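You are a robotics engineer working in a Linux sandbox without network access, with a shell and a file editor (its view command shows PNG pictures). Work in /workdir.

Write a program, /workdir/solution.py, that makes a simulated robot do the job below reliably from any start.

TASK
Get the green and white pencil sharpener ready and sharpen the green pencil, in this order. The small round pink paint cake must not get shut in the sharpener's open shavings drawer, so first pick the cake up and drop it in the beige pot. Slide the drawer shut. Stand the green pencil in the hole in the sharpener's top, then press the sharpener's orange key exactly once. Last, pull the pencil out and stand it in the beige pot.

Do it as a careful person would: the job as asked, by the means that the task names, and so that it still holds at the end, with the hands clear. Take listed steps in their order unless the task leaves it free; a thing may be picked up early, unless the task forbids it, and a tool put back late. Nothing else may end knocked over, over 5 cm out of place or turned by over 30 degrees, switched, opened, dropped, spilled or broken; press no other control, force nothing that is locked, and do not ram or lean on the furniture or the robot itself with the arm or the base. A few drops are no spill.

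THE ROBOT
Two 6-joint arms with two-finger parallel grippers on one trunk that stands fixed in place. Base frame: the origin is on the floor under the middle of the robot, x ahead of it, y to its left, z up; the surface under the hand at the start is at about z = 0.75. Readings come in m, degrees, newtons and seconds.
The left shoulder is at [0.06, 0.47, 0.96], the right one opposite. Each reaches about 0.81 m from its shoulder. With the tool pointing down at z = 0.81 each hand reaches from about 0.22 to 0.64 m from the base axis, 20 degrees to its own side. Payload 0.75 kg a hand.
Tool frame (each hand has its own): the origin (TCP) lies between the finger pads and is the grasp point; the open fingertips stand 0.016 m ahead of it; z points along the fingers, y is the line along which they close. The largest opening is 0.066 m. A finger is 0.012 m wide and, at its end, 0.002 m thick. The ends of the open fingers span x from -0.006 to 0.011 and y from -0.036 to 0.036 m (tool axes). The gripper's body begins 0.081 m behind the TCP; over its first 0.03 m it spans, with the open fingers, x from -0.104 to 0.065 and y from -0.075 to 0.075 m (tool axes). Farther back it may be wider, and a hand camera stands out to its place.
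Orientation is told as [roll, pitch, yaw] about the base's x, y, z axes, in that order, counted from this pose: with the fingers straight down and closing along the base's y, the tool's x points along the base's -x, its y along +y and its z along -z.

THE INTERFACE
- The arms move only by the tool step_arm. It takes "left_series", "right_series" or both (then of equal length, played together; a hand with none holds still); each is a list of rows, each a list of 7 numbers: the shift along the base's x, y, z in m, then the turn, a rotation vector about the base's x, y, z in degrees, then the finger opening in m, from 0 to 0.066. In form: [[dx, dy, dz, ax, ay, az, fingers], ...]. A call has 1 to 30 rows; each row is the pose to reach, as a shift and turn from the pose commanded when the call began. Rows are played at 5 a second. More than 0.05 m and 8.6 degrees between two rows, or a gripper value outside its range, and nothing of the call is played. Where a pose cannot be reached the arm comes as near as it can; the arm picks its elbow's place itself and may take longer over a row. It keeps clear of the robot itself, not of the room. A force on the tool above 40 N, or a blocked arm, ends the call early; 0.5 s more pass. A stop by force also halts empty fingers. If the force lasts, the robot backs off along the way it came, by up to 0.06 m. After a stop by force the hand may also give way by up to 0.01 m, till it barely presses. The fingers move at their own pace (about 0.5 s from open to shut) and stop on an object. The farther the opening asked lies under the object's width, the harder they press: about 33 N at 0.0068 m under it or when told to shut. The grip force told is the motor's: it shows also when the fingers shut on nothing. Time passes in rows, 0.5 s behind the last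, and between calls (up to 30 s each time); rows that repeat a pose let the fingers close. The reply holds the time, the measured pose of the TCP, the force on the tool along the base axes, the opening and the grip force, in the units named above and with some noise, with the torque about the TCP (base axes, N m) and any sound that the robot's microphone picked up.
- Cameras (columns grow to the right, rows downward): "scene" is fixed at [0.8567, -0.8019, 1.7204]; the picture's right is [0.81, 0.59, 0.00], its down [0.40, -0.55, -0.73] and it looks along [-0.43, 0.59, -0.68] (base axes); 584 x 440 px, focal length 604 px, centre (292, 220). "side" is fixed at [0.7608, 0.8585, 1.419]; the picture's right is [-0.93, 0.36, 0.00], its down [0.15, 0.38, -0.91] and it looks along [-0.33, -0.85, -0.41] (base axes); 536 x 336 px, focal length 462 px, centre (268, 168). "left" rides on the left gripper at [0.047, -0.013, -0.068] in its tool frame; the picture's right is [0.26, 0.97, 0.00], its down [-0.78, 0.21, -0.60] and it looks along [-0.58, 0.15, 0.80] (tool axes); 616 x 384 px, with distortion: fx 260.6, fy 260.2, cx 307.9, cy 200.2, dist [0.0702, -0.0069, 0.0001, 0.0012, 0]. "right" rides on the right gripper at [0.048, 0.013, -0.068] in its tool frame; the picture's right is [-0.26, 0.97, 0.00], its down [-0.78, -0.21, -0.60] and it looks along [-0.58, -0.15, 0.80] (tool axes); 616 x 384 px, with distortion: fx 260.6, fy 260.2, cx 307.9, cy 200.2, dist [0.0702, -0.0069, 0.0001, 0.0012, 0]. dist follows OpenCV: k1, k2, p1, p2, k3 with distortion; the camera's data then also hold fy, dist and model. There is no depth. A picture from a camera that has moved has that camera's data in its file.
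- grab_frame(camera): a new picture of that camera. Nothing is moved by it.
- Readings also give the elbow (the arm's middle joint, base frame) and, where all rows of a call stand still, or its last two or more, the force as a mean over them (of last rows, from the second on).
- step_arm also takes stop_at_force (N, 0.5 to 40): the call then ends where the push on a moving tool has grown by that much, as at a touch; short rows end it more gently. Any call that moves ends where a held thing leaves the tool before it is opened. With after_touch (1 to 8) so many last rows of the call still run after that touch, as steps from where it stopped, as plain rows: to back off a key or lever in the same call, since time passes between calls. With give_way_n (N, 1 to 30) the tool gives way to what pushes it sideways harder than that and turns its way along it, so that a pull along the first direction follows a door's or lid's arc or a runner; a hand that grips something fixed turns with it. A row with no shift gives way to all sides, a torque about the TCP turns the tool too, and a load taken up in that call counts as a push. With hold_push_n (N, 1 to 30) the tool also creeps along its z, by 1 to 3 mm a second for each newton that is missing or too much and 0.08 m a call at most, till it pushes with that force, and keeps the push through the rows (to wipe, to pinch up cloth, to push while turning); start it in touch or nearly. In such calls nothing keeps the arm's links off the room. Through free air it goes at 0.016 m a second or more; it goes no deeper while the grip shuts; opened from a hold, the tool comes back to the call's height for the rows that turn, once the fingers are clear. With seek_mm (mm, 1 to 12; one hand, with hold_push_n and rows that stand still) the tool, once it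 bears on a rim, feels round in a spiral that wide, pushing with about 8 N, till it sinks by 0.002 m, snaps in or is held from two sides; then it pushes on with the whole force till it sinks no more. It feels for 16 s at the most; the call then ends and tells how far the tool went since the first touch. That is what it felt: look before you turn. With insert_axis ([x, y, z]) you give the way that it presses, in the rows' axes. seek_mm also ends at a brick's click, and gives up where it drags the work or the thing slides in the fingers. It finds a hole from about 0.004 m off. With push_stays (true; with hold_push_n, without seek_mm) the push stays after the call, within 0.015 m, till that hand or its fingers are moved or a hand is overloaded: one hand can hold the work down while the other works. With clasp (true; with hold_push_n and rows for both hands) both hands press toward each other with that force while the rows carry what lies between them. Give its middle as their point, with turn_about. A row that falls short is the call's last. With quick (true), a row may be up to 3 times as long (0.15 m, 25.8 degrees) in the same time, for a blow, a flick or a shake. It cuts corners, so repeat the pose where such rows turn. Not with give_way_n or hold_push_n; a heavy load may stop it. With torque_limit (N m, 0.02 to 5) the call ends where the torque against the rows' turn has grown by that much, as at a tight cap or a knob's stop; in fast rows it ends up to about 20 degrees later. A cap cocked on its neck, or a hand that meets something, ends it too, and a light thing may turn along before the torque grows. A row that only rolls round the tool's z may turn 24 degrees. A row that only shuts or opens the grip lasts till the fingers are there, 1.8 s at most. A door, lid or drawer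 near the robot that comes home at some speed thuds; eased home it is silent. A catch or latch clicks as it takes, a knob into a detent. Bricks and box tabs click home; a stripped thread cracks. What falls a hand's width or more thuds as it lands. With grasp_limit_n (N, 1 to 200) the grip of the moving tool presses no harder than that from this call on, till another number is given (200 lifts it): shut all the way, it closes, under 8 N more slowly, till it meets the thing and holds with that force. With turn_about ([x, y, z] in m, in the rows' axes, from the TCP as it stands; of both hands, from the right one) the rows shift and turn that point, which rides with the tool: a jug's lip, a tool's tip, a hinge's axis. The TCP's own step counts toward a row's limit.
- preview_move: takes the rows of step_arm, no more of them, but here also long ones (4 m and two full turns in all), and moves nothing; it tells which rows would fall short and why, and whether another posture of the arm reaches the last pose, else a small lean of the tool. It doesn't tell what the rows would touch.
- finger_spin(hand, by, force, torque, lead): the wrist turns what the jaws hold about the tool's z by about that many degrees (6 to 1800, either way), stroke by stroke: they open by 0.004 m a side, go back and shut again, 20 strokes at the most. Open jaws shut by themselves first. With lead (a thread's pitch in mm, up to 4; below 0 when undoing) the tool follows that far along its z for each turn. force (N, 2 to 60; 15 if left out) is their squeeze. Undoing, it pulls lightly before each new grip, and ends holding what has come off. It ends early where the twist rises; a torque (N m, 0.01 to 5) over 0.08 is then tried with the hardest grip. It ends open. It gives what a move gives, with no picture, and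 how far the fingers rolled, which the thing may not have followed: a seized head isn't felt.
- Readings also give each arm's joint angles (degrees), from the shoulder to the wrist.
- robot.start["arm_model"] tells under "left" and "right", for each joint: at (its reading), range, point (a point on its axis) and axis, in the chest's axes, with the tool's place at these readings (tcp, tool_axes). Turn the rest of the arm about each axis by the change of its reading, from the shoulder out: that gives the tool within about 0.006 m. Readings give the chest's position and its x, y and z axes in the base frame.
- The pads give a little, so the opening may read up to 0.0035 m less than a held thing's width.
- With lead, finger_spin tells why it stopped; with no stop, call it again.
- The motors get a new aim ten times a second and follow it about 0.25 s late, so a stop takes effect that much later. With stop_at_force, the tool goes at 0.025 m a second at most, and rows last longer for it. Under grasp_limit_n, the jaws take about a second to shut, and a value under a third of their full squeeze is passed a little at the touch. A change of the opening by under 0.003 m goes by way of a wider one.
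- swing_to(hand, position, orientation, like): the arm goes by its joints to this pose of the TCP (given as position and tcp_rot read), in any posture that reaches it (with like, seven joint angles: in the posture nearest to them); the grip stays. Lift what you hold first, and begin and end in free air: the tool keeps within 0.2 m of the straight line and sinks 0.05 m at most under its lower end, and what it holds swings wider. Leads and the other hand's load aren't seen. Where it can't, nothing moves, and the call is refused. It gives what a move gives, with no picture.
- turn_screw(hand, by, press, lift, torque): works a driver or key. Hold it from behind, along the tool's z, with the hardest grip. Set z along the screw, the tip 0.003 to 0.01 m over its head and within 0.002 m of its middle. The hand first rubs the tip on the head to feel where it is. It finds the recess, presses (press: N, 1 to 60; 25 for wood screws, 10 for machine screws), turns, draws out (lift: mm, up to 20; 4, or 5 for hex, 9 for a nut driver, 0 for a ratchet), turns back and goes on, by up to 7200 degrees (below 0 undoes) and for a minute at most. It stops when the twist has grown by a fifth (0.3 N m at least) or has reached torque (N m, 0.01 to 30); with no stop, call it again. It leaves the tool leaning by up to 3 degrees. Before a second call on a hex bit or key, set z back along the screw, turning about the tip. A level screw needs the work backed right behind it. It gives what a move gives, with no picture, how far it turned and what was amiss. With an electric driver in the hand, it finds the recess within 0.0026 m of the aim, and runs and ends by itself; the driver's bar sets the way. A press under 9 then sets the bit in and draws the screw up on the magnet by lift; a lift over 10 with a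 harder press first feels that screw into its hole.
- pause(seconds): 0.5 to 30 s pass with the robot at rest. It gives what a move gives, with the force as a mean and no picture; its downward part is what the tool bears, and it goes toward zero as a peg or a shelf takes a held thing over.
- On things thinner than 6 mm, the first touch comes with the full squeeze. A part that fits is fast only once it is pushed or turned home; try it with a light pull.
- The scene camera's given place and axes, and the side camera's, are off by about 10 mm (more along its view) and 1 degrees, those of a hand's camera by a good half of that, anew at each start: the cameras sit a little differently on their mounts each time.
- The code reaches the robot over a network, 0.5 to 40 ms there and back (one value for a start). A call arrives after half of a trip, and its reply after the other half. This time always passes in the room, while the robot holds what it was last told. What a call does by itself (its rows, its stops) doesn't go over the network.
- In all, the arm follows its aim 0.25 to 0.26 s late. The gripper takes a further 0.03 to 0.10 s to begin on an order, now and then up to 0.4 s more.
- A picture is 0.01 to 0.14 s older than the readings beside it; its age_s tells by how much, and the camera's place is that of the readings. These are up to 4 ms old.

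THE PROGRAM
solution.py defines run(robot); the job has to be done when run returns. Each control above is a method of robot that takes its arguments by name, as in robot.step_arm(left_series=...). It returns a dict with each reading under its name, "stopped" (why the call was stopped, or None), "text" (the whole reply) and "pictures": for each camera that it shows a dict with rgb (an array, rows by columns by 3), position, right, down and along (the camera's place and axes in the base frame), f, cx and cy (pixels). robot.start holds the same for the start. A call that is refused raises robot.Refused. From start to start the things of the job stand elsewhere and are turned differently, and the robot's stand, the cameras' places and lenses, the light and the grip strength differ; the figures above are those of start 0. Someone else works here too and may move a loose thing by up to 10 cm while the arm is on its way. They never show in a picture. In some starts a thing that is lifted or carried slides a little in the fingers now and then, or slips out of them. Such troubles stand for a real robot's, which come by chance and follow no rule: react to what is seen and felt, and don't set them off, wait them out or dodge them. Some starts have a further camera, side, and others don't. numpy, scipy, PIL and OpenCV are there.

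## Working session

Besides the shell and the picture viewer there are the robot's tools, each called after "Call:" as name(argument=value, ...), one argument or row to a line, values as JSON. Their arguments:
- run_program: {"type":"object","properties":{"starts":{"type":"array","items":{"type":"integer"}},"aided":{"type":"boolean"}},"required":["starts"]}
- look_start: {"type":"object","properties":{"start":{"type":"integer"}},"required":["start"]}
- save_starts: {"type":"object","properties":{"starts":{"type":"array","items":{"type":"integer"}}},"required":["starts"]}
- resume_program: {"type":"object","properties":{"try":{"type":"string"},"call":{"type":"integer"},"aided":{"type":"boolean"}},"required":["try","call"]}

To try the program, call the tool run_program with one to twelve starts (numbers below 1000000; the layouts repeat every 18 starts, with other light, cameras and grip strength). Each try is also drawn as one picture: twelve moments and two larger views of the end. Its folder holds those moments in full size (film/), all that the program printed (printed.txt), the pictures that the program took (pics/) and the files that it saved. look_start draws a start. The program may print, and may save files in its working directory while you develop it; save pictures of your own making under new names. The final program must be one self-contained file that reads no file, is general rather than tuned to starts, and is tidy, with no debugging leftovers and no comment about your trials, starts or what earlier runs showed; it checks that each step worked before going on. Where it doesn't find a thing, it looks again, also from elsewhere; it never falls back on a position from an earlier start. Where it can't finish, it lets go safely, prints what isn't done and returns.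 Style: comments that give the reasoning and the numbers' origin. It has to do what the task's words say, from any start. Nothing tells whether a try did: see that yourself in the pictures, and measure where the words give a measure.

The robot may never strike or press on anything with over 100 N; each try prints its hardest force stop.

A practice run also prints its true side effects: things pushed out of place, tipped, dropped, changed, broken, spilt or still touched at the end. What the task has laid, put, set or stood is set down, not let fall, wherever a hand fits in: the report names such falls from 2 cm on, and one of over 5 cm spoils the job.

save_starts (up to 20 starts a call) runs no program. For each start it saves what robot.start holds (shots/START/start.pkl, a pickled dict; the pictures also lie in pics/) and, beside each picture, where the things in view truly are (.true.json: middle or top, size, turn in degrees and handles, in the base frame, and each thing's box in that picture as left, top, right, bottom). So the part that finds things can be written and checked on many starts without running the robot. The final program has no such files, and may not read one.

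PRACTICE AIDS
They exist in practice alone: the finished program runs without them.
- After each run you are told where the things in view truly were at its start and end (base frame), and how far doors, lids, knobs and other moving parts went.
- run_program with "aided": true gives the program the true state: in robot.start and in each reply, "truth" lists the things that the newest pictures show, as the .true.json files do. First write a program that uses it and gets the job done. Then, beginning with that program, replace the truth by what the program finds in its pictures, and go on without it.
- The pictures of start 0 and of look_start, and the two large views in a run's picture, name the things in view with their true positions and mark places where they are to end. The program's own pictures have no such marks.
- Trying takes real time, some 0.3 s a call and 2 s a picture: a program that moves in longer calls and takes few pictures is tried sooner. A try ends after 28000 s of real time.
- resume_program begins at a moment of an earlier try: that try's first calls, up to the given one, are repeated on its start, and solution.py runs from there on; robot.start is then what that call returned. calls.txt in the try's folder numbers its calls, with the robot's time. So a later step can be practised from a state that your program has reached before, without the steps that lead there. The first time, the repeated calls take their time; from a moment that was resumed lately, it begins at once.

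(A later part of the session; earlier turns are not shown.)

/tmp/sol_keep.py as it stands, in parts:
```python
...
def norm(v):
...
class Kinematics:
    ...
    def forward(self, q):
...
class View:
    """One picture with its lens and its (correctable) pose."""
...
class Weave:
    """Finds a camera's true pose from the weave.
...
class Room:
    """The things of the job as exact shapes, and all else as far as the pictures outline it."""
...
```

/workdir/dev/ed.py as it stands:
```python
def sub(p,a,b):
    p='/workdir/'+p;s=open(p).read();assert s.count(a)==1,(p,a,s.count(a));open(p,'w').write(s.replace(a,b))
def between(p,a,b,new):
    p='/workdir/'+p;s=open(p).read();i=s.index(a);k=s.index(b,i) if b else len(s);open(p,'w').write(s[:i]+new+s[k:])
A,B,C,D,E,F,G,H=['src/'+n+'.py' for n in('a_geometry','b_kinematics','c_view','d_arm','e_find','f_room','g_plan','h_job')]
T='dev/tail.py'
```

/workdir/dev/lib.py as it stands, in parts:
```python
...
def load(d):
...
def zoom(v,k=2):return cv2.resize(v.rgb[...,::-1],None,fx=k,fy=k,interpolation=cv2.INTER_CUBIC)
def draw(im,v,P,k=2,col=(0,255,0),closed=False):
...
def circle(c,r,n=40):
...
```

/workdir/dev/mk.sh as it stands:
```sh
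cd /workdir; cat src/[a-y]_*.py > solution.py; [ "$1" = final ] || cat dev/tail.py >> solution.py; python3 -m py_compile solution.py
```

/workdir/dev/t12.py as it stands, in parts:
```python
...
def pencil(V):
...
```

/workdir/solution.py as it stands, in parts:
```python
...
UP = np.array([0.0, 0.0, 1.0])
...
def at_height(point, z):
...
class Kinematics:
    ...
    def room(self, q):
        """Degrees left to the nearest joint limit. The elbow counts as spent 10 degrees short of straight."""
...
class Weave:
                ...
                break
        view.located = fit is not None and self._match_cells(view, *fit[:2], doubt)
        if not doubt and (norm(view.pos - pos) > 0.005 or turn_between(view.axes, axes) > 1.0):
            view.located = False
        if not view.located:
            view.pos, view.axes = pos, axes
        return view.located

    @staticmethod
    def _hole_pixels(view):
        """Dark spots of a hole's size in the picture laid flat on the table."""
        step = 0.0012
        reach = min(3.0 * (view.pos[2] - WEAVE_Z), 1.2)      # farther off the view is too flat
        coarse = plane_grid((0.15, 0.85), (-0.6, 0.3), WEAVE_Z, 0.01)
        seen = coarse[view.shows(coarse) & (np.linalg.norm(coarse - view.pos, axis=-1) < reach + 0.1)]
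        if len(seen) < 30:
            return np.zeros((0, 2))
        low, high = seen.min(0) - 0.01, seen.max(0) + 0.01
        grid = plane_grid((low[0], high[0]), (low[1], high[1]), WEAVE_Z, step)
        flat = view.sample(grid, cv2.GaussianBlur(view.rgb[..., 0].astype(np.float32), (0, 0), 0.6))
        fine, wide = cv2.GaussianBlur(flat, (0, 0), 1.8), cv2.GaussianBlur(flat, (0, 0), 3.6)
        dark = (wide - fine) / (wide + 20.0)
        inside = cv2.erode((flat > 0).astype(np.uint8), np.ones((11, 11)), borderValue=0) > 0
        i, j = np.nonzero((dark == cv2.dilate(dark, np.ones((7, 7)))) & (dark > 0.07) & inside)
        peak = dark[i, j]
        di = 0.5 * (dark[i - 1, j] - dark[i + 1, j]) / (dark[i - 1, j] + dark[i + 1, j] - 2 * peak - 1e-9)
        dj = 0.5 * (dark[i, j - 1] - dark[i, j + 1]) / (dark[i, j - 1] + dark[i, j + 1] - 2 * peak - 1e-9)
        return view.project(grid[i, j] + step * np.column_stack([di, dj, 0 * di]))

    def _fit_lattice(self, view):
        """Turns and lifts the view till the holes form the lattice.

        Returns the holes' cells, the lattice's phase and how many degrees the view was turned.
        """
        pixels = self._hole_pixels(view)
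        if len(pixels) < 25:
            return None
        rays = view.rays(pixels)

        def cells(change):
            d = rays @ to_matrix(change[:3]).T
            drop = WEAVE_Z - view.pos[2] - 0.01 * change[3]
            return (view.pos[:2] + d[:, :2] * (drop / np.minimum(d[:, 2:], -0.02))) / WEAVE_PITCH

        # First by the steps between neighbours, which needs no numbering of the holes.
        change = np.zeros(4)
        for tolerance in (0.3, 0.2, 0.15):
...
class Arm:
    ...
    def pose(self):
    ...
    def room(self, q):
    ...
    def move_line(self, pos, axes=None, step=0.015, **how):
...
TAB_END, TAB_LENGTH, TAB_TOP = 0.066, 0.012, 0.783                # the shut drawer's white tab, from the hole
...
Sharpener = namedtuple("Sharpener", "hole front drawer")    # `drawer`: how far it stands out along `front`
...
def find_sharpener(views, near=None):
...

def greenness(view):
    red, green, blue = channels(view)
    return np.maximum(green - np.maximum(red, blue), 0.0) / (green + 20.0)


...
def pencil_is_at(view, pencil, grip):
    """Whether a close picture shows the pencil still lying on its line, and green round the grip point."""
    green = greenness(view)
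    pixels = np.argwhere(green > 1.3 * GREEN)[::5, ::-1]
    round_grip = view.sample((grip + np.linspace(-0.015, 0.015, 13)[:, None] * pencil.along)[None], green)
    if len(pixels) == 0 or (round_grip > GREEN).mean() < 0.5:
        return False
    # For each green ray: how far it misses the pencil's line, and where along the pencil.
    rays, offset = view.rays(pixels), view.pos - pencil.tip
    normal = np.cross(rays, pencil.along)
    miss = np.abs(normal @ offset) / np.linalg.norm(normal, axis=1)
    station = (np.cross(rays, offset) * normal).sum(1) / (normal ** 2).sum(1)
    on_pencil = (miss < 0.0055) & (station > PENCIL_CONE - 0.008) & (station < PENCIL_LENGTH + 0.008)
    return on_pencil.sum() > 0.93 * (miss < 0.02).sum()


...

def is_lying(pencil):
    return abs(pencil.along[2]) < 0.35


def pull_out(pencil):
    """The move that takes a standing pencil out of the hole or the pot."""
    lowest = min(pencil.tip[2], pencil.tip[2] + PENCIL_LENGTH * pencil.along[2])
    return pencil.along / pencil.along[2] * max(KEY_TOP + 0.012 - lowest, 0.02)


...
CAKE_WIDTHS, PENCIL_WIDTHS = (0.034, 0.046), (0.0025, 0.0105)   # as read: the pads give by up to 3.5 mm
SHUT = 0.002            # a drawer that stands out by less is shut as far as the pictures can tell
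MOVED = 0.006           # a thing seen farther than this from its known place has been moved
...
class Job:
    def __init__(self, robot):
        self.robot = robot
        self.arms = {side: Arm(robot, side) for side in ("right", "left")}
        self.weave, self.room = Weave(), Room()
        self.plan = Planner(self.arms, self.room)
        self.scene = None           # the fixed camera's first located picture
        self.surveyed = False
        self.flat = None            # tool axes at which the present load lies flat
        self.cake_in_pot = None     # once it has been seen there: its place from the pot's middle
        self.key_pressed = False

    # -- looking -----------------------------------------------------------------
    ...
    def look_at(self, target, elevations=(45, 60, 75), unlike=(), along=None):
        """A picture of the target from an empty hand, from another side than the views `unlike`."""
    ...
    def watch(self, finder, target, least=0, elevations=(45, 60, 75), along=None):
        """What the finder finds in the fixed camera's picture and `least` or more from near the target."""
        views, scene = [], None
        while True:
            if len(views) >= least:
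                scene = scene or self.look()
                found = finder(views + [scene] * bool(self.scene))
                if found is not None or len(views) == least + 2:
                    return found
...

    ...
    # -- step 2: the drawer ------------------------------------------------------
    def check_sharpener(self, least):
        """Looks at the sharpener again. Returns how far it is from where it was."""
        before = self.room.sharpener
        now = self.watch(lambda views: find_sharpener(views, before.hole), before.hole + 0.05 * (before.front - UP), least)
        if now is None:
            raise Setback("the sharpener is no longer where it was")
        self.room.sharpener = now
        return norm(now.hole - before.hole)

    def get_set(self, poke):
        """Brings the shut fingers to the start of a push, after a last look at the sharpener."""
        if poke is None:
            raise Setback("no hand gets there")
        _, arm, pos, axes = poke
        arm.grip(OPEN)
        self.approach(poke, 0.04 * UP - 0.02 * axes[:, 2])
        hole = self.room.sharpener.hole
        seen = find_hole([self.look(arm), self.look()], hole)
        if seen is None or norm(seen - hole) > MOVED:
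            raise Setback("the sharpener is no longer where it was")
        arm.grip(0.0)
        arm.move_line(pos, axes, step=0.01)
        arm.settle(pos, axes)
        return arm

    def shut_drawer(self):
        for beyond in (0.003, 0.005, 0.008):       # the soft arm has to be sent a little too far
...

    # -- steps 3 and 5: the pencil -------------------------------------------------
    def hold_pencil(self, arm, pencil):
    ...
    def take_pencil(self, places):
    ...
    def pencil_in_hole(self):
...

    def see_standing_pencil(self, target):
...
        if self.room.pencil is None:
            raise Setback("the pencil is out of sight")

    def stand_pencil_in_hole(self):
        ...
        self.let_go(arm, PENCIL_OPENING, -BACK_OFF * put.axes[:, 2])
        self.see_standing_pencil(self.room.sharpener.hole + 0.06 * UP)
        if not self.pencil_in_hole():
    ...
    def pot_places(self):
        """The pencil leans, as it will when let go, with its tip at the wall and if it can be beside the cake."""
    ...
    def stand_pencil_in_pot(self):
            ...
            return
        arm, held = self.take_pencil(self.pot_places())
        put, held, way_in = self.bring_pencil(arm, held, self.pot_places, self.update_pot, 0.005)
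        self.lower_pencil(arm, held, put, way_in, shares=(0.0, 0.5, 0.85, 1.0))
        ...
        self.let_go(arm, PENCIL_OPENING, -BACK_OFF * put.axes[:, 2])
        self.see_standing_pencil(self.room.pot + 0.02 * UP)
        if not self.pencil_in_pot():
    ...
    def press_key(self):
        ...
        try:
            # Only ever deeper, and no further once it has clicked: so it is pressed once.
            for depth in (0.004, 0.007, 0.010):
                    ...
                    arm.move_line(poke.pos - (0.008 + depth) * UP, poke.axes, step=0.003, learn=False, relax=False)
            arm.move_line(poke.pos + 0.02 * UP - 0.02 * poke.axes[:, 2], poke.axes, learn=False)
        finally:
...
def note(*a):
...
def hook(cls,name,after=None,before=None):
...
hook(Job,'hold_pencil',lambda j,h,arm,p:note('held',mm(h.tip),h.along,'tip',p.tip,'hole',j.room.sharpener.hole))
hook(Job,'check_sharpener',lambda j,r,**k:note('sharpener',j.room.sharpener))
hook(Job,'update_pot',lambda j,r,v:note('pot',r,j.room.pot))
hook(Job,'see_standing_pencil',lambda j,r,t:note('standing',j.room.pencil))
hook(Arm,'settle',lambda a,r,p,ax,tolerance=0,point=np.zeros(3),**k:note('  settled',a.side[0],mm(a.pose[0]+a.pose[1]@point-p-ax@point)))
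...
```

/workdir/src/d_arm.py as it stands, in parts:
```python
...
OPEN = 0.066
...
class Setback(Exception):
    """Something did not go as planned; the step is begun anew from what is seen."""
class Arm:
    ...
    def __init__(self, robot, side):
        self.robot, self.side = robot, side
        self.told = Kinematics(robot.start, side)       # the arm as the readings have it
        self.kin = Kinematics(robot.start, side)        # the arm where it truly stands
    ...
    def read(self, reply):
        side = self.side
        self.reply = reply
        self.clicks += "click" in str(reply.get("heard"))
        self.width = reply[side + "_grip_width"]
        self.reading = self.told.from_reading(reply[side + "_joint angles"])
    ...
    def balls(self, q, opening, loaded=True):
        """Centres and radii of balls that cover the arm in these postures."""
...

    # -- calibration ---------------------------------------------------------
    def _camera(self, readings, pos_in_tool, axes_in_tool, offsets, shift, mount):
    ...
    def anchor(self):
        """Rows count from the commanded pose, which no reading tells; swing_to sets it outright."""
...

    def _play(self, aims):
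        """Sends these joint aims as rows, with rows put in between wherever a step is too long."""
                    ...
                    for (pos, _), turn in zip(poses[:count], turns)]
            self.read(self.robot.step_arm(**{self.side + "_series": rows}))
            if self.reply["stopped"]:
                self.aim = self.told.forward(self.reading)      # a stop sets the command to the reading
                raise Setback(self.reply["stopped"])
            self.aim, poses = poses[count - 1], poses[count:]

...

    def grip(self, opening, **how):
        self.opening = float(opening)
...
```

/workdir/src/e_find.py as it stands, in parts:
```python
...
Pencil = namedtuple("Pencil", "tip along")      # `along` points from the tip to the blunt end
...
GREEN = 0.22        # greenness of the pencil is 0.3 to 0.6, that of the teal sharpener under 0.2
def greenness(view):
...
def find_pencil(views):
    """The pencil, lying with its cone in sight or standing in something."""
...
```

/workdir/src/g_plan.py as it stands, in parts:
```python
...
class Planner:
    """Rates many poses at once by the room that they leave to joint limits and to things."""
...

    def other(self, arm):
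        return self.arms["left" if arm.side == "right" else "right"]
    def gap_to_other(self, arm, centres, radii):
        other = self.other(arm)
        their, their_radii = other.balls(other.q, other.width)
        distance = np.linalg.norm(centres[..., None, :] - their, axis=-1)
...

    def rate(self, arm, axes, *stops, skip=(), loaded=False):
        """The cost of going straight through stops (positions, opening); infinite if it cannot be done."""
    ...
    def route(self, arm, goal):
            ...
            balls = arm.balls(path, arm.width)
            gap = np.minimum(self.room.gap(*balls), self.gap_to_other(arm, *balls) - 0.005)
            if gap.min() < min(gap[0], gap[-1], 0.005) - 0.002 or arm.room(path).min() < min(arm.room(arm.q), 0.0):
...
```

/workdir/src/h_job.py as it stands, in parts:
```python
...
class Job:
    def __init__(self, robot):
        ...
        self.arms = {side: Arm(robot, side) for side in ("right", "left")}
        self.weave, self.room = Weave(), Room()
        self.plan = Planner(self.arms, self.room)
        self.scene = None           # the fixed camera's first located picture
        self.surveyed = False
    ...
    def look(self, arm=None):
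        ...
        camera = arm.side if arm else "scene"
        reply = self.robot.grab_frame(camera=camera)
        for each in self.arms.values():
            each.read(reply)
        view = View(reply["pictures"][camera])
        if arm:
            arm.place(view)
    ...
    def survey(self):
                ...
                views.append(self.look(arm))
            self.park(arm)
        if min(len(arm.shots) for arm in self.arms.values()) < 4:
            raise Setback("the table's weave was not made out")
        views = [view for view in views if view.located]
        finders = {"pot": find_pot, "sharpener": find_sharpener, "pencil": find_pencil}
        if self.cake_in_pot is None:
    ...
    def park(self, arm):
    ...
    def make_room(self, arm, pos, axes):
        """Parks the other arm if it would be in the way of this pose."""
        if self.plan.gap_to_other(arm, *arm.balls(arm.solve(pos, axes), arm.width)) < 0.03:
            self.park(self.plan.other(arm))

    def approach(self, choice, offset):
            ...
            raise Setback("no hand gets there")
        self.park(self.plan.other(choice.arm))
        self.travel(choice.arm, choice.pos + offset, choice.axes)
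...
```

```bash
cd /workdir; python3 - <<'EOF'
exec(open('/workdir/dev/ed.py').read())
sub(H,'''        reply = self.robot.grab_frame(camera=camera)
        for each in self.arms.values():
            each.read(reply)
        view = View(reply["pictures"][camera])
''','''        view = View(self.robot.grab_frame(camera=camera)["pictures"][camera])
''')
sub(H,'''        self.weave, self.room = Weave(), Room()
        self.plan = Planner(self.arms, self.room)
''','''        self.arms["right"].other, self.arms["left"].other = self.arms["left"], self.arms["right"]
        self.weave, self.room = Weave(), Room()
        self.plan = Planner(self.arms, self.room)
''')
s=open(H).read().replace('self.plan.other(choice.arm)','choice.arm.other').replace('self.plan.other(arm)','arm.other');open(H,'w').write(s)
between(G,'    def other(self, arm):','    def rate(','')
s=open(G).read().replace('self.gap_to_other(arm, ','arm.gap_to_other(').replace('''            other = self.other(arm)
            centres, radii = other.balls(other.q, other.width, loaded=False)''','''            centres, radii = arm.other.balls(arm.other.q, arm.other.width, loaded=False)''');open(G,'w').write(s)
sub(H,'self.plan.gap_to_other(arm, ','arm.gap_to_other(')
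sub(D,'''    # -- calibration''','''    def gap_to_other(self, centres, radii):
        """The least room between these balls and the other arm as it stands."""
        their, their_radii = self.other.balls(self.other.q, self.other.width)
        distance = np.linalg.norm(centres[..., None, :] - their, axis=-1)
        return (distance - their_radii - radii[:, None]).min((-1, -2))

    # -- calibration''')
sub(D,'''        self.robot, self.side = robot, side
''','''        self.robot, self.side, self.other = robot, side, None
''')
sub(D,'''            self.read(self.robot.step_arm(**{self.side + "_series": rows}))
            if self.reply["stopped"]:
                self.aim = self.told.forward(self.reading)      # a stop sets the command to the reading
                raise Setback(self.reply["stopped"])
''','''            self._step(rows)
''')
sub(D,'''    def _play(self, aims):''','''    def _step(self, rows):
        reply = self.robot.step_arm(**{self.side + "_series": rows})
        self.read(reply)
        self.other.read(reply)
        self.clicks += "click" in str(reply.get("heard"))
        if reply["stopped"]:
            self.aim = self.told.forward(self.reading)      # a stop sets the command to the reading
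            raise Setback(reply["stopped"])

    def _play(self, aims):''')
sub(D,'''        self.reply = reply
        self.clicks += "click" in str(reply.get("heard"))
''','''        self.reply = reply
''')
between(D,'    def grip(self',None,'''    def grip(self, opening):
        self.opening = float(opening)
        self._step([[0.0] * 6 + [self.opening]] * 2)
''')
sub(H,'''            self.park(arm)
            arm.grip(OPEN)

''','''            self.park(arm)
            arm.grip(OPEN)
            arm.anchor()

''')
EOF
sh dev/mk.sh
```

```text
(no output)
```

Call:
run_program(
  starts=[12],
  aided=true,
)

```text
start 12: the program ran to its end; ended at 575 s after 256 calls; force stops 0; side effects: none; picture: runs/013_start12/film.png
truly, at the start (base frame, m): rose paint cake middle [0.506, -0.142, 0.756], turned 147.0 degrees; brush pot middle [0.311, -0.205, 0.8], turned -111.0 degrees; shavings drawer middle [0.59, -0.072, 0.772], slid to 0.054 (shut 0.0, open 0.055); coloured pencil middle [0.486, -0.12, 0.753], turned 78.0 degrees; sharpener hole top [0.664, -0.07, 0.823], turned -89.0 degrees; sharpener key middle [0.636, -0.071, 0.867], slid to -0.0 (shut 0.0, open 0.003); eraser middle [0.35, 0.0, 0.756], turned -90.0 degrees; ink pad middle [0.499, -0.315, 0.756], turned -90.0 degrees; rubber stamp middle [0.5, -0.41, 0.789], turned -78.0 degrees; ink pad lid middle [0.571, -0.315, 0.753], turned to 180.0 degrees (shut 0.0, open 180.0); embosser lever middle [0.699, -0.19, 0.846], turned to -24.0 degrees (shut -24.0, open 1.0)
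truly, at the end (base frame, m): rose paint cake middle [0.312, -0.205, 0.762], turned 146.0 degrees; brush pot middle [0.311, -0.205, 0.8], turned -111.0 degrees; shavings drawer middle [0.644, -0.071, 0.772], slid to 0.0 (shut 0.0, open 0.055); coloured pencil middle [0.32, -0.215, 0.826], turned 132.0 degrees; sharpener hole top [0.664, -0.07, 0.823], turned -89.0 degrees; sharpener key middle [0.636, -0.071, 0.867], slid to -0.0 (shut 0.0, open 0.003); rubber stamp middle [0.5, -0.41, 0.789], turned -78.0 degrees; ink pad middle [0.499, -0.315, 0.756], turned -90.0 degrees; ink pad lid middle [0.571, -0.315, 0.753], turned to 180.0 degrees (shut 0.0, open 180.0)
truly, parts that move: shavings drawer slides from 0 (shut) to 55 (open) mm: 54 at the start, -0 to 54 on the way, 0 at the end; sharpener key slides from 0 (shut) to 3 (open) mm: -0 at the start, -0 to 2.6 on the way, -0 at the end; ink pad lid turns from 0 (shut) to 180 (open) degrees: 180 at the start, 180 to 180 on the way, 180 at the end; embosser lever turns from -24 (shut) to 1 (open) degrees: -24 at the start, -24 to -24 on the way, -24 at the end; dryer switch slides from 0 (shut) to 10 (open) mm: 0 at the start, 0 to 0 on the way, 0 at the end
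setback: it is no longer where it was
done
```

```bash
cd /workdir; cat > dev/n.sh <<'E'
# brief notes of a run
grep -v settled $1/notes.txt | sed -e 's/array//g' -e 's/np.float64//g' -e 's/  */ /g' -e 's/\(\.[0-9][0-9][0-9][0-9]\)[0-9]*/\1/g' | cut -c1-${2:-150}
E
sh dev/n.sh runs/013_start12
```

```text
85 v12 survey cake [ 0.5028 -0.1426 0.7612] pot [ 0.3085 -0.2037 0.85 ] Sharpener(hole=([ 0.6601, -0.071 , 0.866 ]), front=([-0.9996, -0.0279, 0. ]), 
85 v12 >> drop_cake
93 v12 approach ('r c2.3 t15 h-10', ([ 0.4998, -0.1421, 0.7682]))
106 v13 took [0.9 0.7 0.8] w 40.0
108 v13 approach ('r c0.7 t0 h-10', ([ 0.31 , -0.203 , 0.8639]))
113 v14 pot False [ 0.3085 -0.2037 0.85 ]
125 v15 pot True [ 0.3078 -0.2037 0.85 ]
137 v16 >> shut_drawer
138 v16 approach ('r c1.2 t29 h19', ([ 0.5127, -0.0727, 0.7801]))
179 v20 sharpener Sharpener(hole=([ 0.6596, -0.0705, 0.866 ]), front=([-0.9993, -0.0376, 0. ]), drawer=(0.0020))
181 v20 approach ('r c1.2 t29 h19', ([ 0.5667, -0.0714, 0.7801]))
200 v22 SOUND {'heard': 'click'}
213 v24 sharpener Sharpener(hole=([ 0.6598, -0.0703, 0.866 ]), front=([-0.9989, -0.0471, 0. ]), drawer=(2.7755e-17))
213 v24 >> stand_pencil_in_hole
214 v24 approach ('r c0.4 t0 h-116', ([ 0.4759, -0.1501, 0.7665]))
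227 v25 took [ 0.2 -0.2 -0.6] w 6.7
227 v25 held [115.1 -0.1 12.3] [-1. -0.0019 -0.0029] tip [ 0.5001 -0.0377 0.7539] hole [ 0.6598 -0.0703 0.866 ]
229 v25 approach ('r c0.3 t89 h29', ([ 0.6493, -0.076 , 0.9381]))
250 v28 held [117.4 0.5 12.5] [-1. -0.0062 0.0002] tip [ 0.6587 -0.071 0.908 ] hole [ 0.6604 -0.0702 0.866 ]
264 v31 held [116.3 0.8 12.3] [-1. -0.0072 -0.0029] tip [ 0.6589 -0.0707 0.8763] hole [ 0.6606 -0.0704 0.866 ]
292 v34 standing Pencil(tip=([ 0.6604, -0.0711, 0.8279]), along=([0.0398, 0.0186, 0.999 ]))
292 v34 >> press_key
292 v34 >> stand_pencil_in_hole
293 v34 approach ('r c1.7 t34 h29', ([ 0.6261, -0.0755, 0.8943]))
311 v35 unlocated right
325 v36 SOUND {'heard': 'click'}
327 v36 >> stand_pencil_in_pot
335 v36 approach ('r c0.6 t77 h-5', ([ 0.6598, -0.0681, 0.959 ]))
350 v37 SETBACK it is no longer where it was
435 v49 survey cake None pot [ 0.3071 -0.2044 0.85 ] Sharpener(hole=([ 0.66 , -0.0709, 0.866 ]), front=([-0.9999, -0.0164, 0. ]), drawer=(0.0035)) Pen
435 v49 >> stand_pencil_in_pot
445 v49 approach ('r c0.6 t89 h37', ([ 0.6531, -0.0683, 0.9584]))
450 v50 unlocated right
459 v50 took [0.6 0.1 0.7] w 5.4
459 v50 held [130.7 0.9 5.7] [-1. -0.0041 -0.0015] tip [ 0.6603 -0.0706 0.8285] hole [ 0.66 -0.0709 0.866 ]
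462 v50 approach ('r c0.4 t64 h-61', ([ 0.3267, -0.2225, 0.8773]))
490 v53 pot True [ 0.3078 -0.2037 0.85 ]
490 v53 held [136.2 0.1 7.4] [-0.9998 -0.0007 -0.0203] tip [ 0.3252 -0.2233 0.8993] hole [ 0.66 -0.0709 0.866 ]
520 v56 pot True [ 0.3072 -0.2044 0.85 ]
520 v56 held [135.2 -0.6 7.8] [-0.9997 0.0042 -0.0242] tip [ 0.3281 -0.2235 0.8717] hole [ 0.66 -0.0709 0.866 ]
554 v59 standing Pencil(tip=([ 0.2835, -0.1794, 0.757 ]), along=([ 0.3876, -0.4254, 0.8178]))
574 v59 right [-0.37 0.05 -0.11 0.9 0.43 2.3 ] [-2.2 -0.7 -0.5] [ 3.5 3.7 4.2 -0.1 0.1 0.1] 23
574 v59 left [ 0.23 -0.22 0.51 -0.48 -0.9 -1.29] [-5.1 -2.3 -0.3] [-0.8 -0.3 -5.5 -1.1 -0.2 -0.2] 20
```

```bash
cd /workdir; nproc; cat > dev/t23.py <<'E'
exec(open('/workdir/dev/lib.py').read())
D=load('runs/013_start12');V=D['views']
for k in (31,32,33,36,49):print(k,V[k].cam,V[k].located,V[k].pos)
P=Pencil(np.array([0.6604,-0.0711,0.8279]),np.array([0.0398,0.0186,0.999]))
ims=[]
for k in (31,32,36,49):
    im=zoom(V[k],1);draw(im,V[k],[P.tip,P.tip+0.17*P.along],1,(255,0,255));ims.append(im)
cv2.imwrite('/tmp/a.png',np.vstack([np.hstack(ims[:2]),np.hstack(ims[2:])]))
view=V[36];pencil=P
green = greenness(view)
pixels = np.argwhere(green > 1.3 * GREEN)[::5, ::-1]
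rays, offset = view.rays(pixels), view.pos - pencil.tip
normal = np.cross(rays, pencil.along)
miss = np.abs(normal @ offset) / np.linalg.norm(normal, axis=1)
station = (np.cross(rays, offset) * normal).sum(1) / (normal ** 2).sum(1)
print(np.percentile(miss,[0,50,90,100]),np.percentile(station,[0,50,90,100]))
print(find_pencil([V[k] for k in (31,32,33)]),find_pencil([V[k] for k in (31,32,33,36)]))
E
python3 dev/t23.py
```

```text
2
31 left True [0.6216 0.0825 1.0907]
32 right True [ 0.5556 -0.1846  1.0742]
33 scene True [0.8491 0.2035 1.5015]
36 right True [ 0.5576 -0.0714  1.021 ]
49 right False [ 0.5538 -0.1283  0.9152]
[0.0013 0.0052 0.0085 0.0099] [0.0314 0.1323 0.1567 0.1609]
Pencil(tip=array([ 0.6604, -0.0711,  0.8279]), along=array([0.0398, 0.0186, 0.999 ])) Pencil(tip=array([ 0.6604, -0.0709,  0.8273]), along=array([0.0394, 0.0177, 0.9991]))
```

View /tmp/a.png

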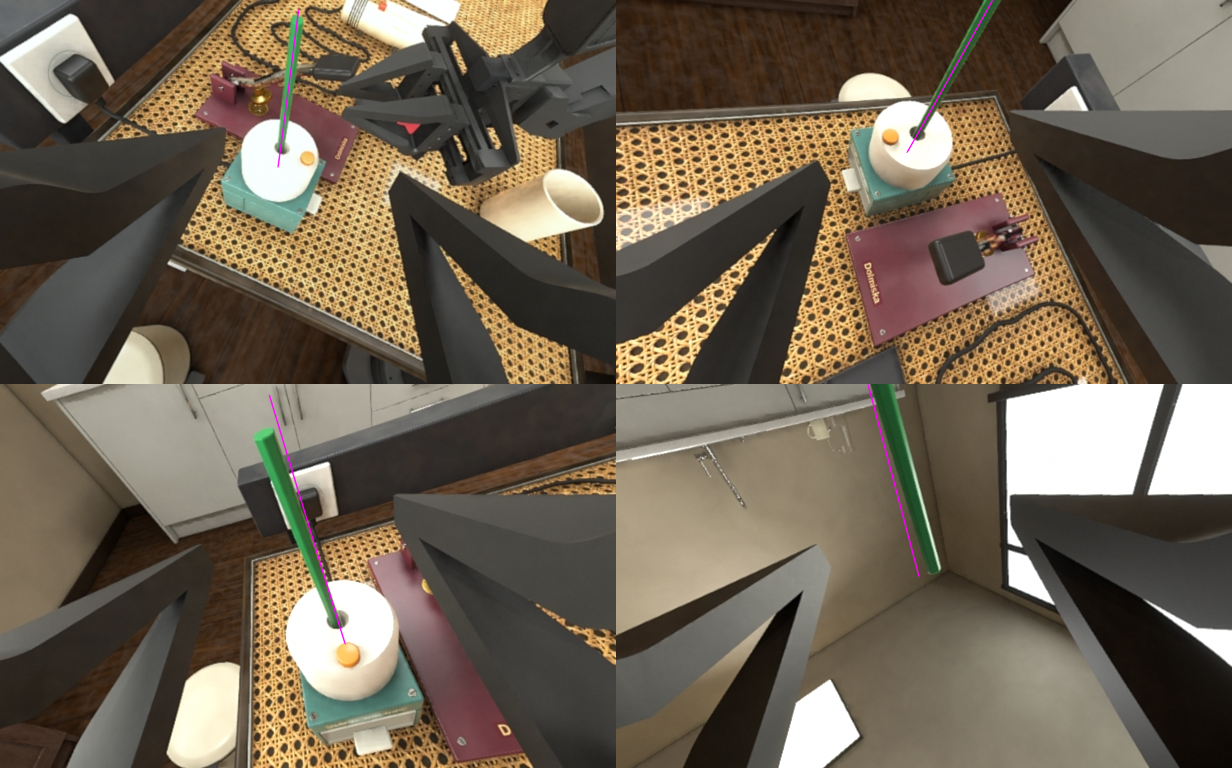

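```bash
cd /workdir; python3 - <<'EOF'
exec(open('/workdir/dev/ed.py').read())
between(H,'    def shut_drawer','    # -- steps 3','''    @staticmethod
    def push_till_click(arm, poke, shifts, step):
        """Pushes on from the start of a poke, only ever farther, and no more once something has clicked."""
        clicks = arm.clicks
        for shift in shifts:
            if arm.clicks == clicks:
                arm.move_line(poke.pos + shift, poke.axes, step=step, learn=False, relax=False)

    def shut_drawer(self):
        hole, front, out = self.room.sharpener
        if self.drawer_pushed and out < SHUT:
            return
        tab = at_height(hole, TAB_TOP - 0.002) + front * TAB_END
        stroke = max(out, 0.0) + 0.012
        # The tab is thin, so the fingers reach well down past it and push with their flank.
        poke = self.plan.poke(tab + stroke * front, tab - 0.003 * front, ["tab", "drawer"], higher=0.011)
        arm = self.get_set(poke)
        clicks = arm.clicks
        # By stages, with the height put right on the way; the soft arm has to be sent a little too far.
        stages = [0.5 * stroke] + [stroke + beyond for beyond in (-0.006, 0.003, 0.007, 0.011)]
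        self.push_till_click(arm, poke, [-stage * front for stage in stages], 0.005)
        self.drawer_pushed, self.room.sharpener = True, Sharpener(hole, front, 0.0)
        # Level at first, so as not to drag the drawer out again.
        arm.move_line(arm.pose[0] + 0.02 * front, poke.axes, step=0.008, learn=False)
        arm.move_line(arm.pose[0] - 0.03 * poke.axes[:, 2], learn=False)
        caught = arm.clicks > clicks
        self.room.sharpener = self.watch(lambda views: find_sharpener(views, hole), tab, least=1)
        if self.room.sharpener is None or self.room.sharpener.drawer >= SHUT + 0.002 * caught:
            raise Setback("the drawer is not seen to be shut")

''')
between(H,'    def check_sharpener','    def get_set','')
between(H,'''            # Only ever deeper''','''            arm.move_line(poke.pos + 0.02 * UP''','''            self.push_till_click(arm, poke, [-(0.008 + depth) * UP for depth in (0.006, 0.010)], 0.003)
''')
sub(H,'''        self.key_pressed = False
''','''        self.drawer_pushed = self.key_pressed = False
''')
sub(H,'SHUT = 0.002 ','SHUT = 0.003 ')
sub(H,'''    def see_standing_pencil(self, target):
        self.room.pencil = self.watch(find_pencil, target, 2, (30, 45), self.room.pencil.along)
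''','''    def see_standing_pencil(self, least):
        tip, along = self.room.pencil
        self.room.pencil = self.watch(find_pencil, tip + 0.115 * along, least, (30, 45), along)
''')
sub(H,'self.see_standing_pencil(self.room.sharpener.hole + 0.06 * UP)','self.see_standing_pencil(least=1)')
sub(H,'self.see_standing_pencil(self.room.pot + 0.02 * UP)','self.see_standing_pencil(least=2)')
sub(H,'''            return
        arm, held = self.take_pencil(self.pot_places())''','''            return
        if self.pencil_in_hole():       # it has play there, and may lean another way since the key was pressed
            self.see_standing_pencil(least=2)
        arm, held = self.take_pencil(self.pot_places())''')
sub(H,'''            views.append(self.look_at(target, elevations, views, along))''','''            unlike = views + [self.scene] * (bool(self.scene) and least < 2)
            views.append(self.look_at(target, elevations, unlike, along))''')
sub(E,'(miss < 0.0055)','(miss < (0.0055 if is_lying(pencil) else 0.008))')
between(G,'def is_lying','def pull_out','')
sub(E,'def greenness(view):','''def is_lying(pencil):
    return abs(pencil.along[2]) < 0.35


def greenness(view):''')
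sub(T,"hook(Job,'check_sharpener',lambda j,r,**k:note('sharpener',j.room.sharpener))","hook(Job,'shut_drawer',lambda j,r,**k:note('sharpener',j.room.sharpener))")
sub(T,"lambda j,r,t:note('standing'","lambda j,r,least:note('standing'")
EOF
sh dev/mk.sh; python3 -m pyflakes solution.py 2>/dev/null | head
```

```text
(no output)
```

Call:
run_program(
  starts=[3,10],
  aided=true,
)

```text
start 3: the program ran to its end; ended at 1164 s after 464 calls; force stops 0; side effects: none; picture: runs/014_start3/film.png
truly, at the start (base frame, m): rose paint cake middle [0.415, -0.048, 0.756], turned 81.0 degrees; brush pot middle [0.242, -0.177, 0.8], turned -153.0 degrees; shavings drawer middle [0.54, -0.072, 0.772], slid to 0.054 (shut 0.0, open 0.055); coloured pencil middle [0.472, -0.063, 0.753], turned 74.0 degrees; sharpener hole top [0.614, -0.07, 0.823], turned -89.0 degrees; sharpener key middle [0.586, -0.071, 0.867], slid to -0.0 (shut 0.0, open 0.003); ink pad middle [0.449, -0.315, 0.756], turned -90.0 degrees; eraser middle [0.3, 0.0, 0.756], turned -90.0 degrees; rubber stamp middle [0.45, -0.41, 0.789], turned -78.0 degrees; ink pad lid middle [0.521, -0.315, 0.753], turned to 180.0 degrees (shut 0.0, open 180.0); embosser lever middle [0.649, -0.19, 0.846], turned to -24.0 degrees (shut -24.0, open 1.0); electric pencil sharpener middle [0.614, -0.07, 0.808], turned -89.0 degrees; card embosser middle [0.65, -0.19, 0.775], turned -90.0 degrees; dryer switch middle [0.59, -0.5, 0.805], slid to 0.0 (shut 0.0, open 0.01); craft dryer middle [0.555, -0.5, 0.776], turned 180.0 degrees; craft dryer cord middle [0.708, -0.402, 0.754]
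truly, at the end (base frame, m): rose paint cake middle [0.241, -0.176, 0.762], turned 95.0 degrees; brush pot middle [0.242, -0.177, 0.8], turned -153.0 degrees; shavings drawer middle [0.594, -0.071, 0.772], slid to 0.0 (shut 0.0, open 0.055); coloured pencil middle [0.229, -0.18, 0.826], turned 4.0 degrees; sharpener hole top [0.614, -0.07, 0.823], turned -88.0 degrees; sharpener key middle [0.586, -0.071, 0.867], slid to -0.0 (shut 0.0, open 0.003); rubber stamp middle [0.45, -0.41, 0.789], turned -78.0 degrees; ink pad middle [0.449, -0.315, 0.756], turned -90.0 degrees; dryer switch middle [0.59, -0.5, 0.805], slid to 0.0 (shut 0.0, open 0.01); ink pad lid middle [0.521, -0.315, 0.753], turned to 180.0 degrees (shut 0.0, open 180.0); craft dryer middle [0.555, -0.5, 0.776], turned 180.0 degrees; blank watercolour card middle [0.51, -0.603, 0.75], turned -83.0 degrees
truly, parts that move: shavings drawer slides from 0 (shut) to 55 (open) mm: 54 at the start, -0 to 54 on the way, 0 at the end; sharpener key slides from 0 (shut) to 3 (open) mm: -0 at the start, -0 to 3 on the way, -0 at the end; ink pad lid turns from 0 (shut) to 180 (open) degrees: 180 at the start, 180 to 180 on the way, 180 at the end; embosser lever turns from -24 (shut) to 1 (open) degrees: -24 at the start, -24 to -24 on the way, -24 at the end; dryer switch slides from 0 (shut) to 10 (open) mm: 0 at the start, 0 to 0 on the way, 0 at the end
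setback: it is no longer where it was
setback: the held pencil or its place was not made out
setback: the held pencil or its place was not made out
setback: the held pencil or its place was not made out
done

start 10: the program ran to its end; ended at 447 s after 209 calls; force stops 0; side effects: none; picture: runs/014_start10/film.png
truly, at the start (base frame, m): rose paint cake middle [0.615, 0.133, 0.756], turned 156.0 degrees; brush pot middle [0.248, -0.059, 0.8], turned 112.0 degrees; shavings drawer middle [0.54, 0.028, 0.772], slid to 0.054 (shut 0.0, open 0.055); coloured pencil middle [0.39, -0.015, 0.753], turned 95.0 degrees; sharpener hole top [0.614, 0.03, 0.823], turned -89.0 degrees; sharpener key middle [0.586, 0.029, 0.867], slid to -0.0 (shut 0.0, open 0.003); ink pad middle [0.449, -0.215, 0.756], turned -90.0 degrees; eraser middle [0.3, 0.1, 0.756], turned -90.0 degrees; rubber stamp middle [0.45, -0.31, 0.789], turned -78.0 degrees; ink pad lid middle [0.521, -0.215, 0.753], turned to 180.0 degrees (shut 0.0, open 180.0); embosser lever middle [0.649, -0.09, 0.846], turned to -24.0 degrees (shut -24.0, open 1.0); electric pencil sharpener middle [0.614, 0.03, 0.808], turned -89.0 degrees; card embosser middle [0.65, -0.09, 0.775], turned -90.0 degrees
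truly, at the end (base frame, m): rose paint cake middle [0.253, -0.048, 0.762], turned 103.0 degrees; brush pot middle [0.248, -0.059, 0.8], turned 112.0 degrees; shavings drawer middle [0.594, 0.029, 0.772], slid to 0.0 (shut 0.0, open 0.055); coloured pencil middle [0.237, -0.051, 0.826], turned -41.0 degrees; sharpener hole top [0.614, 0.03, 0.823], turned -89.0 degrees; sharpener key middle [0.586, 0.029, 0.867], slid to -0.0 (shut 0.0, open 0.003); rubber stamp middle [0.45, -0.31, 0.789], turned -78.0 degrees; dryer switch middle [0.59, -0.4, 0.805], slid to 0.0 (shut 0.0, open 0.01); blank watercolour card middle [0.51, -0.503, 0.75], turned -83.0 degrees; craft dryer middle [0.555, -0.4, 0.776], turned 180.0 degrees; ink pad middle [0.449, -0.215, 0.756], turned -90.0 degrees
truly, parts that move: shavings drawer slides from 0 (shut) to 55 (open) mm: 54 at the start, -0 to 54 on the way, 0 at the end; sharpener key slides from 0 (shut) to 3 (open) mm: -0 at the start, -0 to 3 on the way, -0 at the end; ink pad lid turns from 0 (shut) to 180 (open) degrees: 180 at the start, 180 to 180 on the way, 180 at the end; embosser lever turns from -24 (shut) to 1 (open) degrees: -24 at the start, -24 to -24 on the way, -24 at the end; dryer switch slides from 0 (shut) to 10 (open) mm: 0 at the start, 0 to 0 on the way, 0 at the end
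done
```

```bash
cd /workdir; for d in runs/014*; do echo $d; sh dev/n.sh $d 130| grep -v '>>'; done
```

```text
runs/014_start10
87 v12 survey cake [0.6131 0.1364 0.7607] pot [ 0.2463 -0.0544 0.85 ] Sharpener(hole=([0.6101, 0.0329, 0.866 ]), front=([-0.9995, 
97 v12 approach ('l c2.4 t22 h-60', ([0.6108, 0.1403, 0.7678]))
114 v13 took [ 0.2 0.4 -1.8] w 39.8
116 v13 approach ('l c0.5 t0 h70', ([ 0.2467, -0.0544, 0.8623]))
123 v14 pot False [ 0.2463 -0.0544 0.85 ]
130 v15 pot True [ 0.2463 -0.0538 0.85 ]
145 v16 approach ('l c1.1 t25 h-10', ([0.4647, 0.0244, 0.7811]))
170 v18 SOUND {'heard': 'click'}
181 v20 sharpener Sharpener(hole=([0.6103, 0.0349, 0.866 ]), front=([-0.9988, -0.0491, 0. ]), drawer=(-0.0004))
184 v20 approach ('l c0.6 t9 h-84', ([ 0.3907, -0.0398, 0.7669]))
202 v21 took [ 2. -1.1 3.8] w 6.6
202 v21 held [115.2 -2.1 -4. ] [-0.9833 0.0006 0.182 ] tip [0.3798 0.0725 0.7542] hole [0.6103 0.0349 0.866 ]
204 v21 approach ('l c0.2 t100 h-45', ([0.5996, 0.0484, 0.937 ]))
222 v24 held [117.5 1.9 -5.4] [-0.9844 -0.0009 0.1759] tip [0.612 0.0402 0.9099] hole [0.6115 0.0328 0.866 ]
239 v27 held [118.8 -0.4 -4.7] [-0.985 0.0042 0.1724] tip [0.6092 0.0314 0.8752] hole [0.6113 0.0329 0.866 ]
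266 v29 standing Pencil(tip=([0.6119, 0.0333, 0.8274]), along=([-0.0387, 0.0323, 0.9987]))
268 v29 approach ('l c2.1 t40 h-10', ([0.5777, 0.0325, 0.8961]))
295 v31 SOUND {'heard': 'click'}
318 v34 standing Pencil(tip=([0.6117, 0.0332, 0.8269]), along=([-0.0236, 0.0325, 0.9992]))
321 v34 approach ('r c0.4 t90 h21', ([0.6031, 0.0353, 0.9567]))
337 v35 took [-0.6 -1. 0.1] w 6.0
337 v35 held [-130.1 -0.8 7.5] [ 1. 0.0003 -0.0038] tip [0.6117 0.0332 0.8269] hole [0.6113 0.0329 0.866 ]
340 v35 approach ('r c0.2 t64 h151', ([ 0.2302, -0.0341, 0.8773]))
369 v38 pot True [ 0.2463 -0.0558 0.85 ]
369 v38 held [-134.7 -1.8 9.8] [ 0.9998 0.0067 -0.0176] tip [ 0.2261 -0.0353 0.8993] hole [0.6113 0.0329 0.866 ]
384 v39 unlocated left
399 v41 pot True [ 0.2463 -0.0544 0.85 ]
399 v41 held [-134.2 -1.3 10.2] [ 0.9998 0.0064 -0.0204] tip [ 0.2283 -0.0334 0.8713] hole [0.6113 0.0329 0.866 ]
432 v44 standing Pencil(tip=([ 0.2718, -0.0793, 0.7581]), along=([-0.4378, 0.3837, 0.8131]))
447 v44 right [-0.77 -0.15 -0.15 2.84 -0.2 0.26] [-1.8 1.1 -0.1] [-3. -4.8 1.4 0.2 0.2 0.2] 14
447 v44 left [-0.73 0.43 0.17 3.65 1.35 -0.31] [ 1.8 -1. 1.1] [-6.9 1.9 3.6 -0.1 0.3 0.2] 17
runs/014_start3
87 v12 survey cake [ 0.4219 -0.0485 0.7604] pot [ 0.2486 -0.1759 0.85 ] Sharpener(hole=([ 0.6202, -0.0706, 0.866 ]), front=([-0.99
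96 v12 approach ('r c1.1 t0 h40', ([ 0.4219, -0.0485, 0.7664]))
103 v13 SETBACK it is no longer where it was
186 v25 survey cake [ 0.4065 -0.112 0.7609] pot [ 0.2486 -0.1759 0.85 ] Sharpener(hole=([ 0.6206, -0.0706, 0.866 ]), front=([-0.99
195 v25 approach ('r c0.7 t0 h40', ([ 0.4065, -0.112 , 0.7669]))
208 v26 took [ 0.2 -0.1 -0.2] w 39.7
210 v26 approach ('r c0.6 t0 h50', ([ 0.2489, -0.176 , 0.8618]))
215 v27 pot False [ 0.2486 -0.1759 0.85 ]
228 v28 pot True [ 0.2486 -0.1758 0.85 ]
242 v29 approach ('r c1.0 t25 h0', ([ 0.4746, -0.0747, 0.7811]))
271 v31 SOUND {'heard': 'click'}
283 v33 sharpener Sharpener(hole=([ 0.6207, -0.0694, 0.866 ]), front=([-0.999, -0.045, 0. ]), drawer=(0.0020))
285 v33 approach ('r c0.3 t9 h73', ([ 0.4699, -0.0944, 0.7671]))
297 v34 took [-0.7 0.3 -0.3] w 6.4
297 v34 held [113.2 0.7 32.8] [-0.9853 0.0012 -0.1707] tip [0.5024 0.0183 0.7536] hole [ 0.6207 -0.0694 0.866 ]
300 v34 approach ('r c0.2 t80 h-14', ([ 0.6079, -0.0668, 0.9401]))
319 v37 held [113.3 -0.3 33. ] [-0.9848 -0.0035 -0.1737] tip [ 0.6198 -0.0689 0.9141] hole [ 0.6204 -0.0686 0.866 ]
330 v40 held [112.1 1.1 33. ] [-0.9843 -0.0097 -0.176 ] tip [ 0.6209 -0.0666 0.8822] hole [ 0.6204 -0.0693 0.866 ]
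341 v43 held [112.9 0.1 32.7] [-0.9852 0.0051 -0.1711] tip [ 0.62 -0.0696 0.8782] hole [ 0.6205 -0.0685 0.866 ]
367 v45 standing Pencil(tip=([ 0.6208, -0.0704, 0.8247]), along=([0.0013, 0.0416, 0.9991]))
368 v45 approach ('r c1.7 t34 h59', ([ 0.5904, -0.0735, 0.8965]))
392 v47 SOUND {'heard': 'click'}
420 v50 standing Pencil(tip=([ 0.6209, -0.0707, 0.8256]), along=([0.0497, 0.0127, 0.9987]))
423 v50 approach ('r c1.9 t77 h-8', ([ 0.6208, -0.0684, 0.9418]))
433 v51 took [-0.5 -0.2 0.4] w 5.4
433 v51 held [-113.3 -0.1 27.5] [ 0.9833 -0.001 -0.1818] tip [ 0.6209 -0.0707 0.8256] hole [ 0.6205 -0.0685 0.866 ]
436 v51 approach ('r c1.8 t52 h-90', ([ 0.2484, -0.1951, 0.877 ]))
465 v54 pot False [ 0.2486 -0.1758 0.85 ]
472 v55 pot False [ 0.2486 -0.1758 0.85 ]
485 v56 pot False [ 0.2486 -0.1758 0.85 ]
485 v56 SETBACK the held pencil or its place was not made out
498 v56 approach ('r c0.3 t10 h74', ([ 0.3622, -0.0583, 0.7688]))
587 v68 survey cake None pot [ 0.2486 -0.1759 0.85 ] Sharpener(hole=([ 0.621 , -0.0702, 0.866 ]), front=([-0.9996, -0.0267, 0. ]),
597 v68 approach ('r c1.9 t10 h75', ([ 0.3583, -0.0569, 0.7672]))
614 v69 took [0.5 0.8 1.1] w 6.4
614 v69 held [-112. -0. 34.9] [ 0.9841 0.0034 -0.1777] tip [0.3876 0.0567 0.7539] hole [ 0.621 -0.0702 0.866 ]
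616 v69 approach ('r c1.6 t53 h-90', ([ 0.249 , -0.188 , 0.8805]))
652 v72 pot False [ 0.2486 -0.1759 0.85 ]
665 v73 pot False [ 0.2486 -0.1759 0.85 ]
678 v74 pot False [ 0.2486 -0.1759 0.85 ]
678 v74 SETBACK the held pencil or its place was not made out
690 v74 approach ('r c0.3 t10 h75', ([ 0.3627, -0.0985, 0.7688]))
779 v86 survey cake None pot [ 0.2486 -0.1759 0.85 ] Sharpener(hole=([ 0.6198, -0.0706, 0.866 ]), front=([-0.9999, -0.0156, 0. ]),
789 v86 approach ('r c1.9 t0 h-111', ([ 0.3621, -0.0977, 0.7663]))
803 v87 took [-0.2 -0.3 0. ] w 6.7
803 v87 held [-115.4 -0.3 12.7] [ 1. 0.0016 -0.0016] tip [0.3903 0.0137 0.7537] hole [ 0.6198 -0.0706 0.866 ]
806 v87 approach ('r c1.7 t63 h-171', ([ 0.2351, -0.1741, 0.8788]))
830 v90 pot False [ 0.2486 -0.1759 0.85 ]
848 v91 pot True [ 0.2486 -0.1751 0.85 ]
848 v91 held [-119.6 2. 12.7] [ 0.9999 -0.0111 -0.0016] tip [ 0.2283 -0.1735 0.9012] hole [ 0.6198 -0.0706 0.866 ]
874 v94 pot False [ 0.2486 -0.1751 0.85 ]
892 v95 pot False [ 0.2486 -0.1751 0.85 ]
899 v96 unlocated left
899 v96 pot False [ 0.2486 -0.1751 0.85 ]
899 v96 SETBACK the held pencil or its place was not made out
918 v96 approach ('r c0.2 t0 h0', ([ 0.3774, -0.1507, 0.768 ]))
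1010 v108 survey cake None pot [ 0.2486 -0.1759 0.85 ] Sharpener(hole=([ 0.6206, -0.0702, 0.866 ]), front=([-0.9997, -0.0234, 0. ]
1019 v108 approach ('r c1.8 t0 h179', ([ 0.3763, -0.1492, 0.7665]))
1032 v109 took [-0. -0. -0.5] w 6.5
1032 v109 held [-115. -0.3 12. ] [1. 0.0032 0.0003] tip [ 0.4913 -0.1494 0.754 ] hole [ 0.6206 -0.0702 0.866 ]
1035 v109 approach ('r c1.6 t63 h-171', ([ 0.2348, -0.1744, 0.8782]))
1058 v112 pot False [ 0.2486 -0.1759 0.85 ]
1075 v113 pot True [ 0.2486 -0.1758 0.85 ]
1075 v113 held [-119.4 2.3 12.6] [ 0.9999 -0.0116 -0.0022] tip [ 0.2285 -0.1729 0.9011] hole [ 0.6206 -0.0702 0.866 ]
1100 v116 pot False [ 0.2486 -0.1758 0.85 ]
1118 v117 pot True [ 0.2493 -0.1751 0.85 ]
1118 v117 held [-118.6 2.3 12.7] [ 1. -0.0084 -0.0028] tip [ 0.2264 -0.1753 0.8713] hole [ 0.6206 -0.0702 0.866 ]
1142 v120 standing Pencil(tip=([ 0.2843, -0.1762, 0.7579]), along=([-0.5786, -0.0441, 0.8144]))
1164 v120 right [-0.52 -0.2 0.1 2.13 1.15 3.84] [12.5 -3.1 0.2] [ 5.2 5.2 -2. 0.1 -0.1 0. ] 46
1164 v120 left [ 0.83 -0.08 0.22 -2.52 0.67 -4.05] [9.8 0.9 0.3] [-1.4 2. -3.2 -0. -0.3 -0.4] 52
```

```bash
cd /workdir; awk '$1>=192 && $1<=204' runs/014_start10/moves.txt | cut -c1-200; cat >> dev/lib.py <<'E'
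def sheet(V,ks,cols=3,k=0.66,mark=None):
    ims=[]
    for a in ks:
        v=V[a];im=zoom(v,1)
        if mark:mark(im,v)
        im=cv2.resize(im,(int(616*k),int(384*k)),interpolation=cv2.INTER_AREA);cv2.putText(im,'%d %s'%(a,v.cam),(4,14),0,0.5,(0,255,255),1);ims.append(im)
    while len(ims)%cols:ims.append(ims[0]*0)
    cv2.imwrite('/tmp/a.png',np.vstack([np.hstack(ims[i:i+cols]) for i in range(0,len(ims),cols)]))
E
cat > dev/t24.py <<'E'
exec(open('/workdir/dev/lib.py').read())
D=load('runs/014_start3');V=D['views']
ks=(51,52,53,54,55,26,87,88,90)
for k in ks:print(k,V[k].cam,V[k].located,V[k].pos)
sheet(V,ks,mark=lambda im,v:draw(im,v,circle([0.2486,-0.1759,0.85],0.043),1))
E
python3 dev/t24.py
```

```text
193 l n36 want [-23.39  14.99 -13.54  21.27   5.9  126.35] err [ 0.01  0.22 -0.13 -0.03 -0.15  0.06] push [-0.16  1.32 -0.42  0.14  0.4   0.19] F [3.4, -4.1, -0.8] w 66.2 [-0.0, -0.0]
196 l n4 want [-0.27  3.88 -1.54 -0.15 -2.25 -0.03] err [-0.08 -0.17  0.19  0.02 -0.01 -0.03] push [-0.11  1.42 -0.54 -0.3   0.36  0.09] F [-12.5, 17.6, -0.9] w 22.5 [-0.0, -0.0]
198 l n4 want [-0.02  1.83 -1.16 -0.04 -0.68 -0.  ] err [ 0.06 -0.17 -0.39  0.12  0.29 -0.07] push [-0.11  1.42 -0.54 -0.3   0.36  0.09] F [16.4, -22.3, 2.1] w 22.5 [-0.0, -0.0]
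199 l n1 want [-0.06  0.17  0.39 -0.12 -0.29  0.07] err [ 0.14 -0.41  0.15 -0.2  -0.2   0.21] push [-0.11  1.42  0.28 -0.3   0.36  0.19] F [17.4, -21.8, 1.0] w 22.1 [-0.0, -0.0]
201 l n1 want [-0.14  0.41 -0.15  0.2   0.2  -0.21] err [ 0.12 -0.23 -0.25 -0.1  -0.01  0.21] push [-0.11  1.42 -0.54  0.14  0.4   0.09] F [12.0, -15.3, 0.2] w 22.2 [-0.0, -0.0]
204 l n6 want [ 0.37 -5.78  2.66  0.07  3.14  0.08] err [-0.04 -0.06  0.14  0.08 -0.08 -0.14] push [ 0.17 -1.31  0.28  0.14  0.4   0.19] F [6.7, -10.1, -1.3] w 6.6 [-0.0, -0.0]
51 left True [0.3872 0.0373 1.0549]
52 left True [ 0.0127 -0.0607  1.0515]
53 scene True [0.8669 0.2816 1.3984]
54 left True [0.1112 0.0389 1.0501]
55 left True [ 0.4431 -0.0037  1.0573]
26 scene True [0.8669 0.2816 1.3984]
87 left True [0.3654 0.0611 1.0529]
88 left True [ 0.0855 -0.0332  1.0142]
90 left True [-0.0244 -0.0875  1.1176]
```

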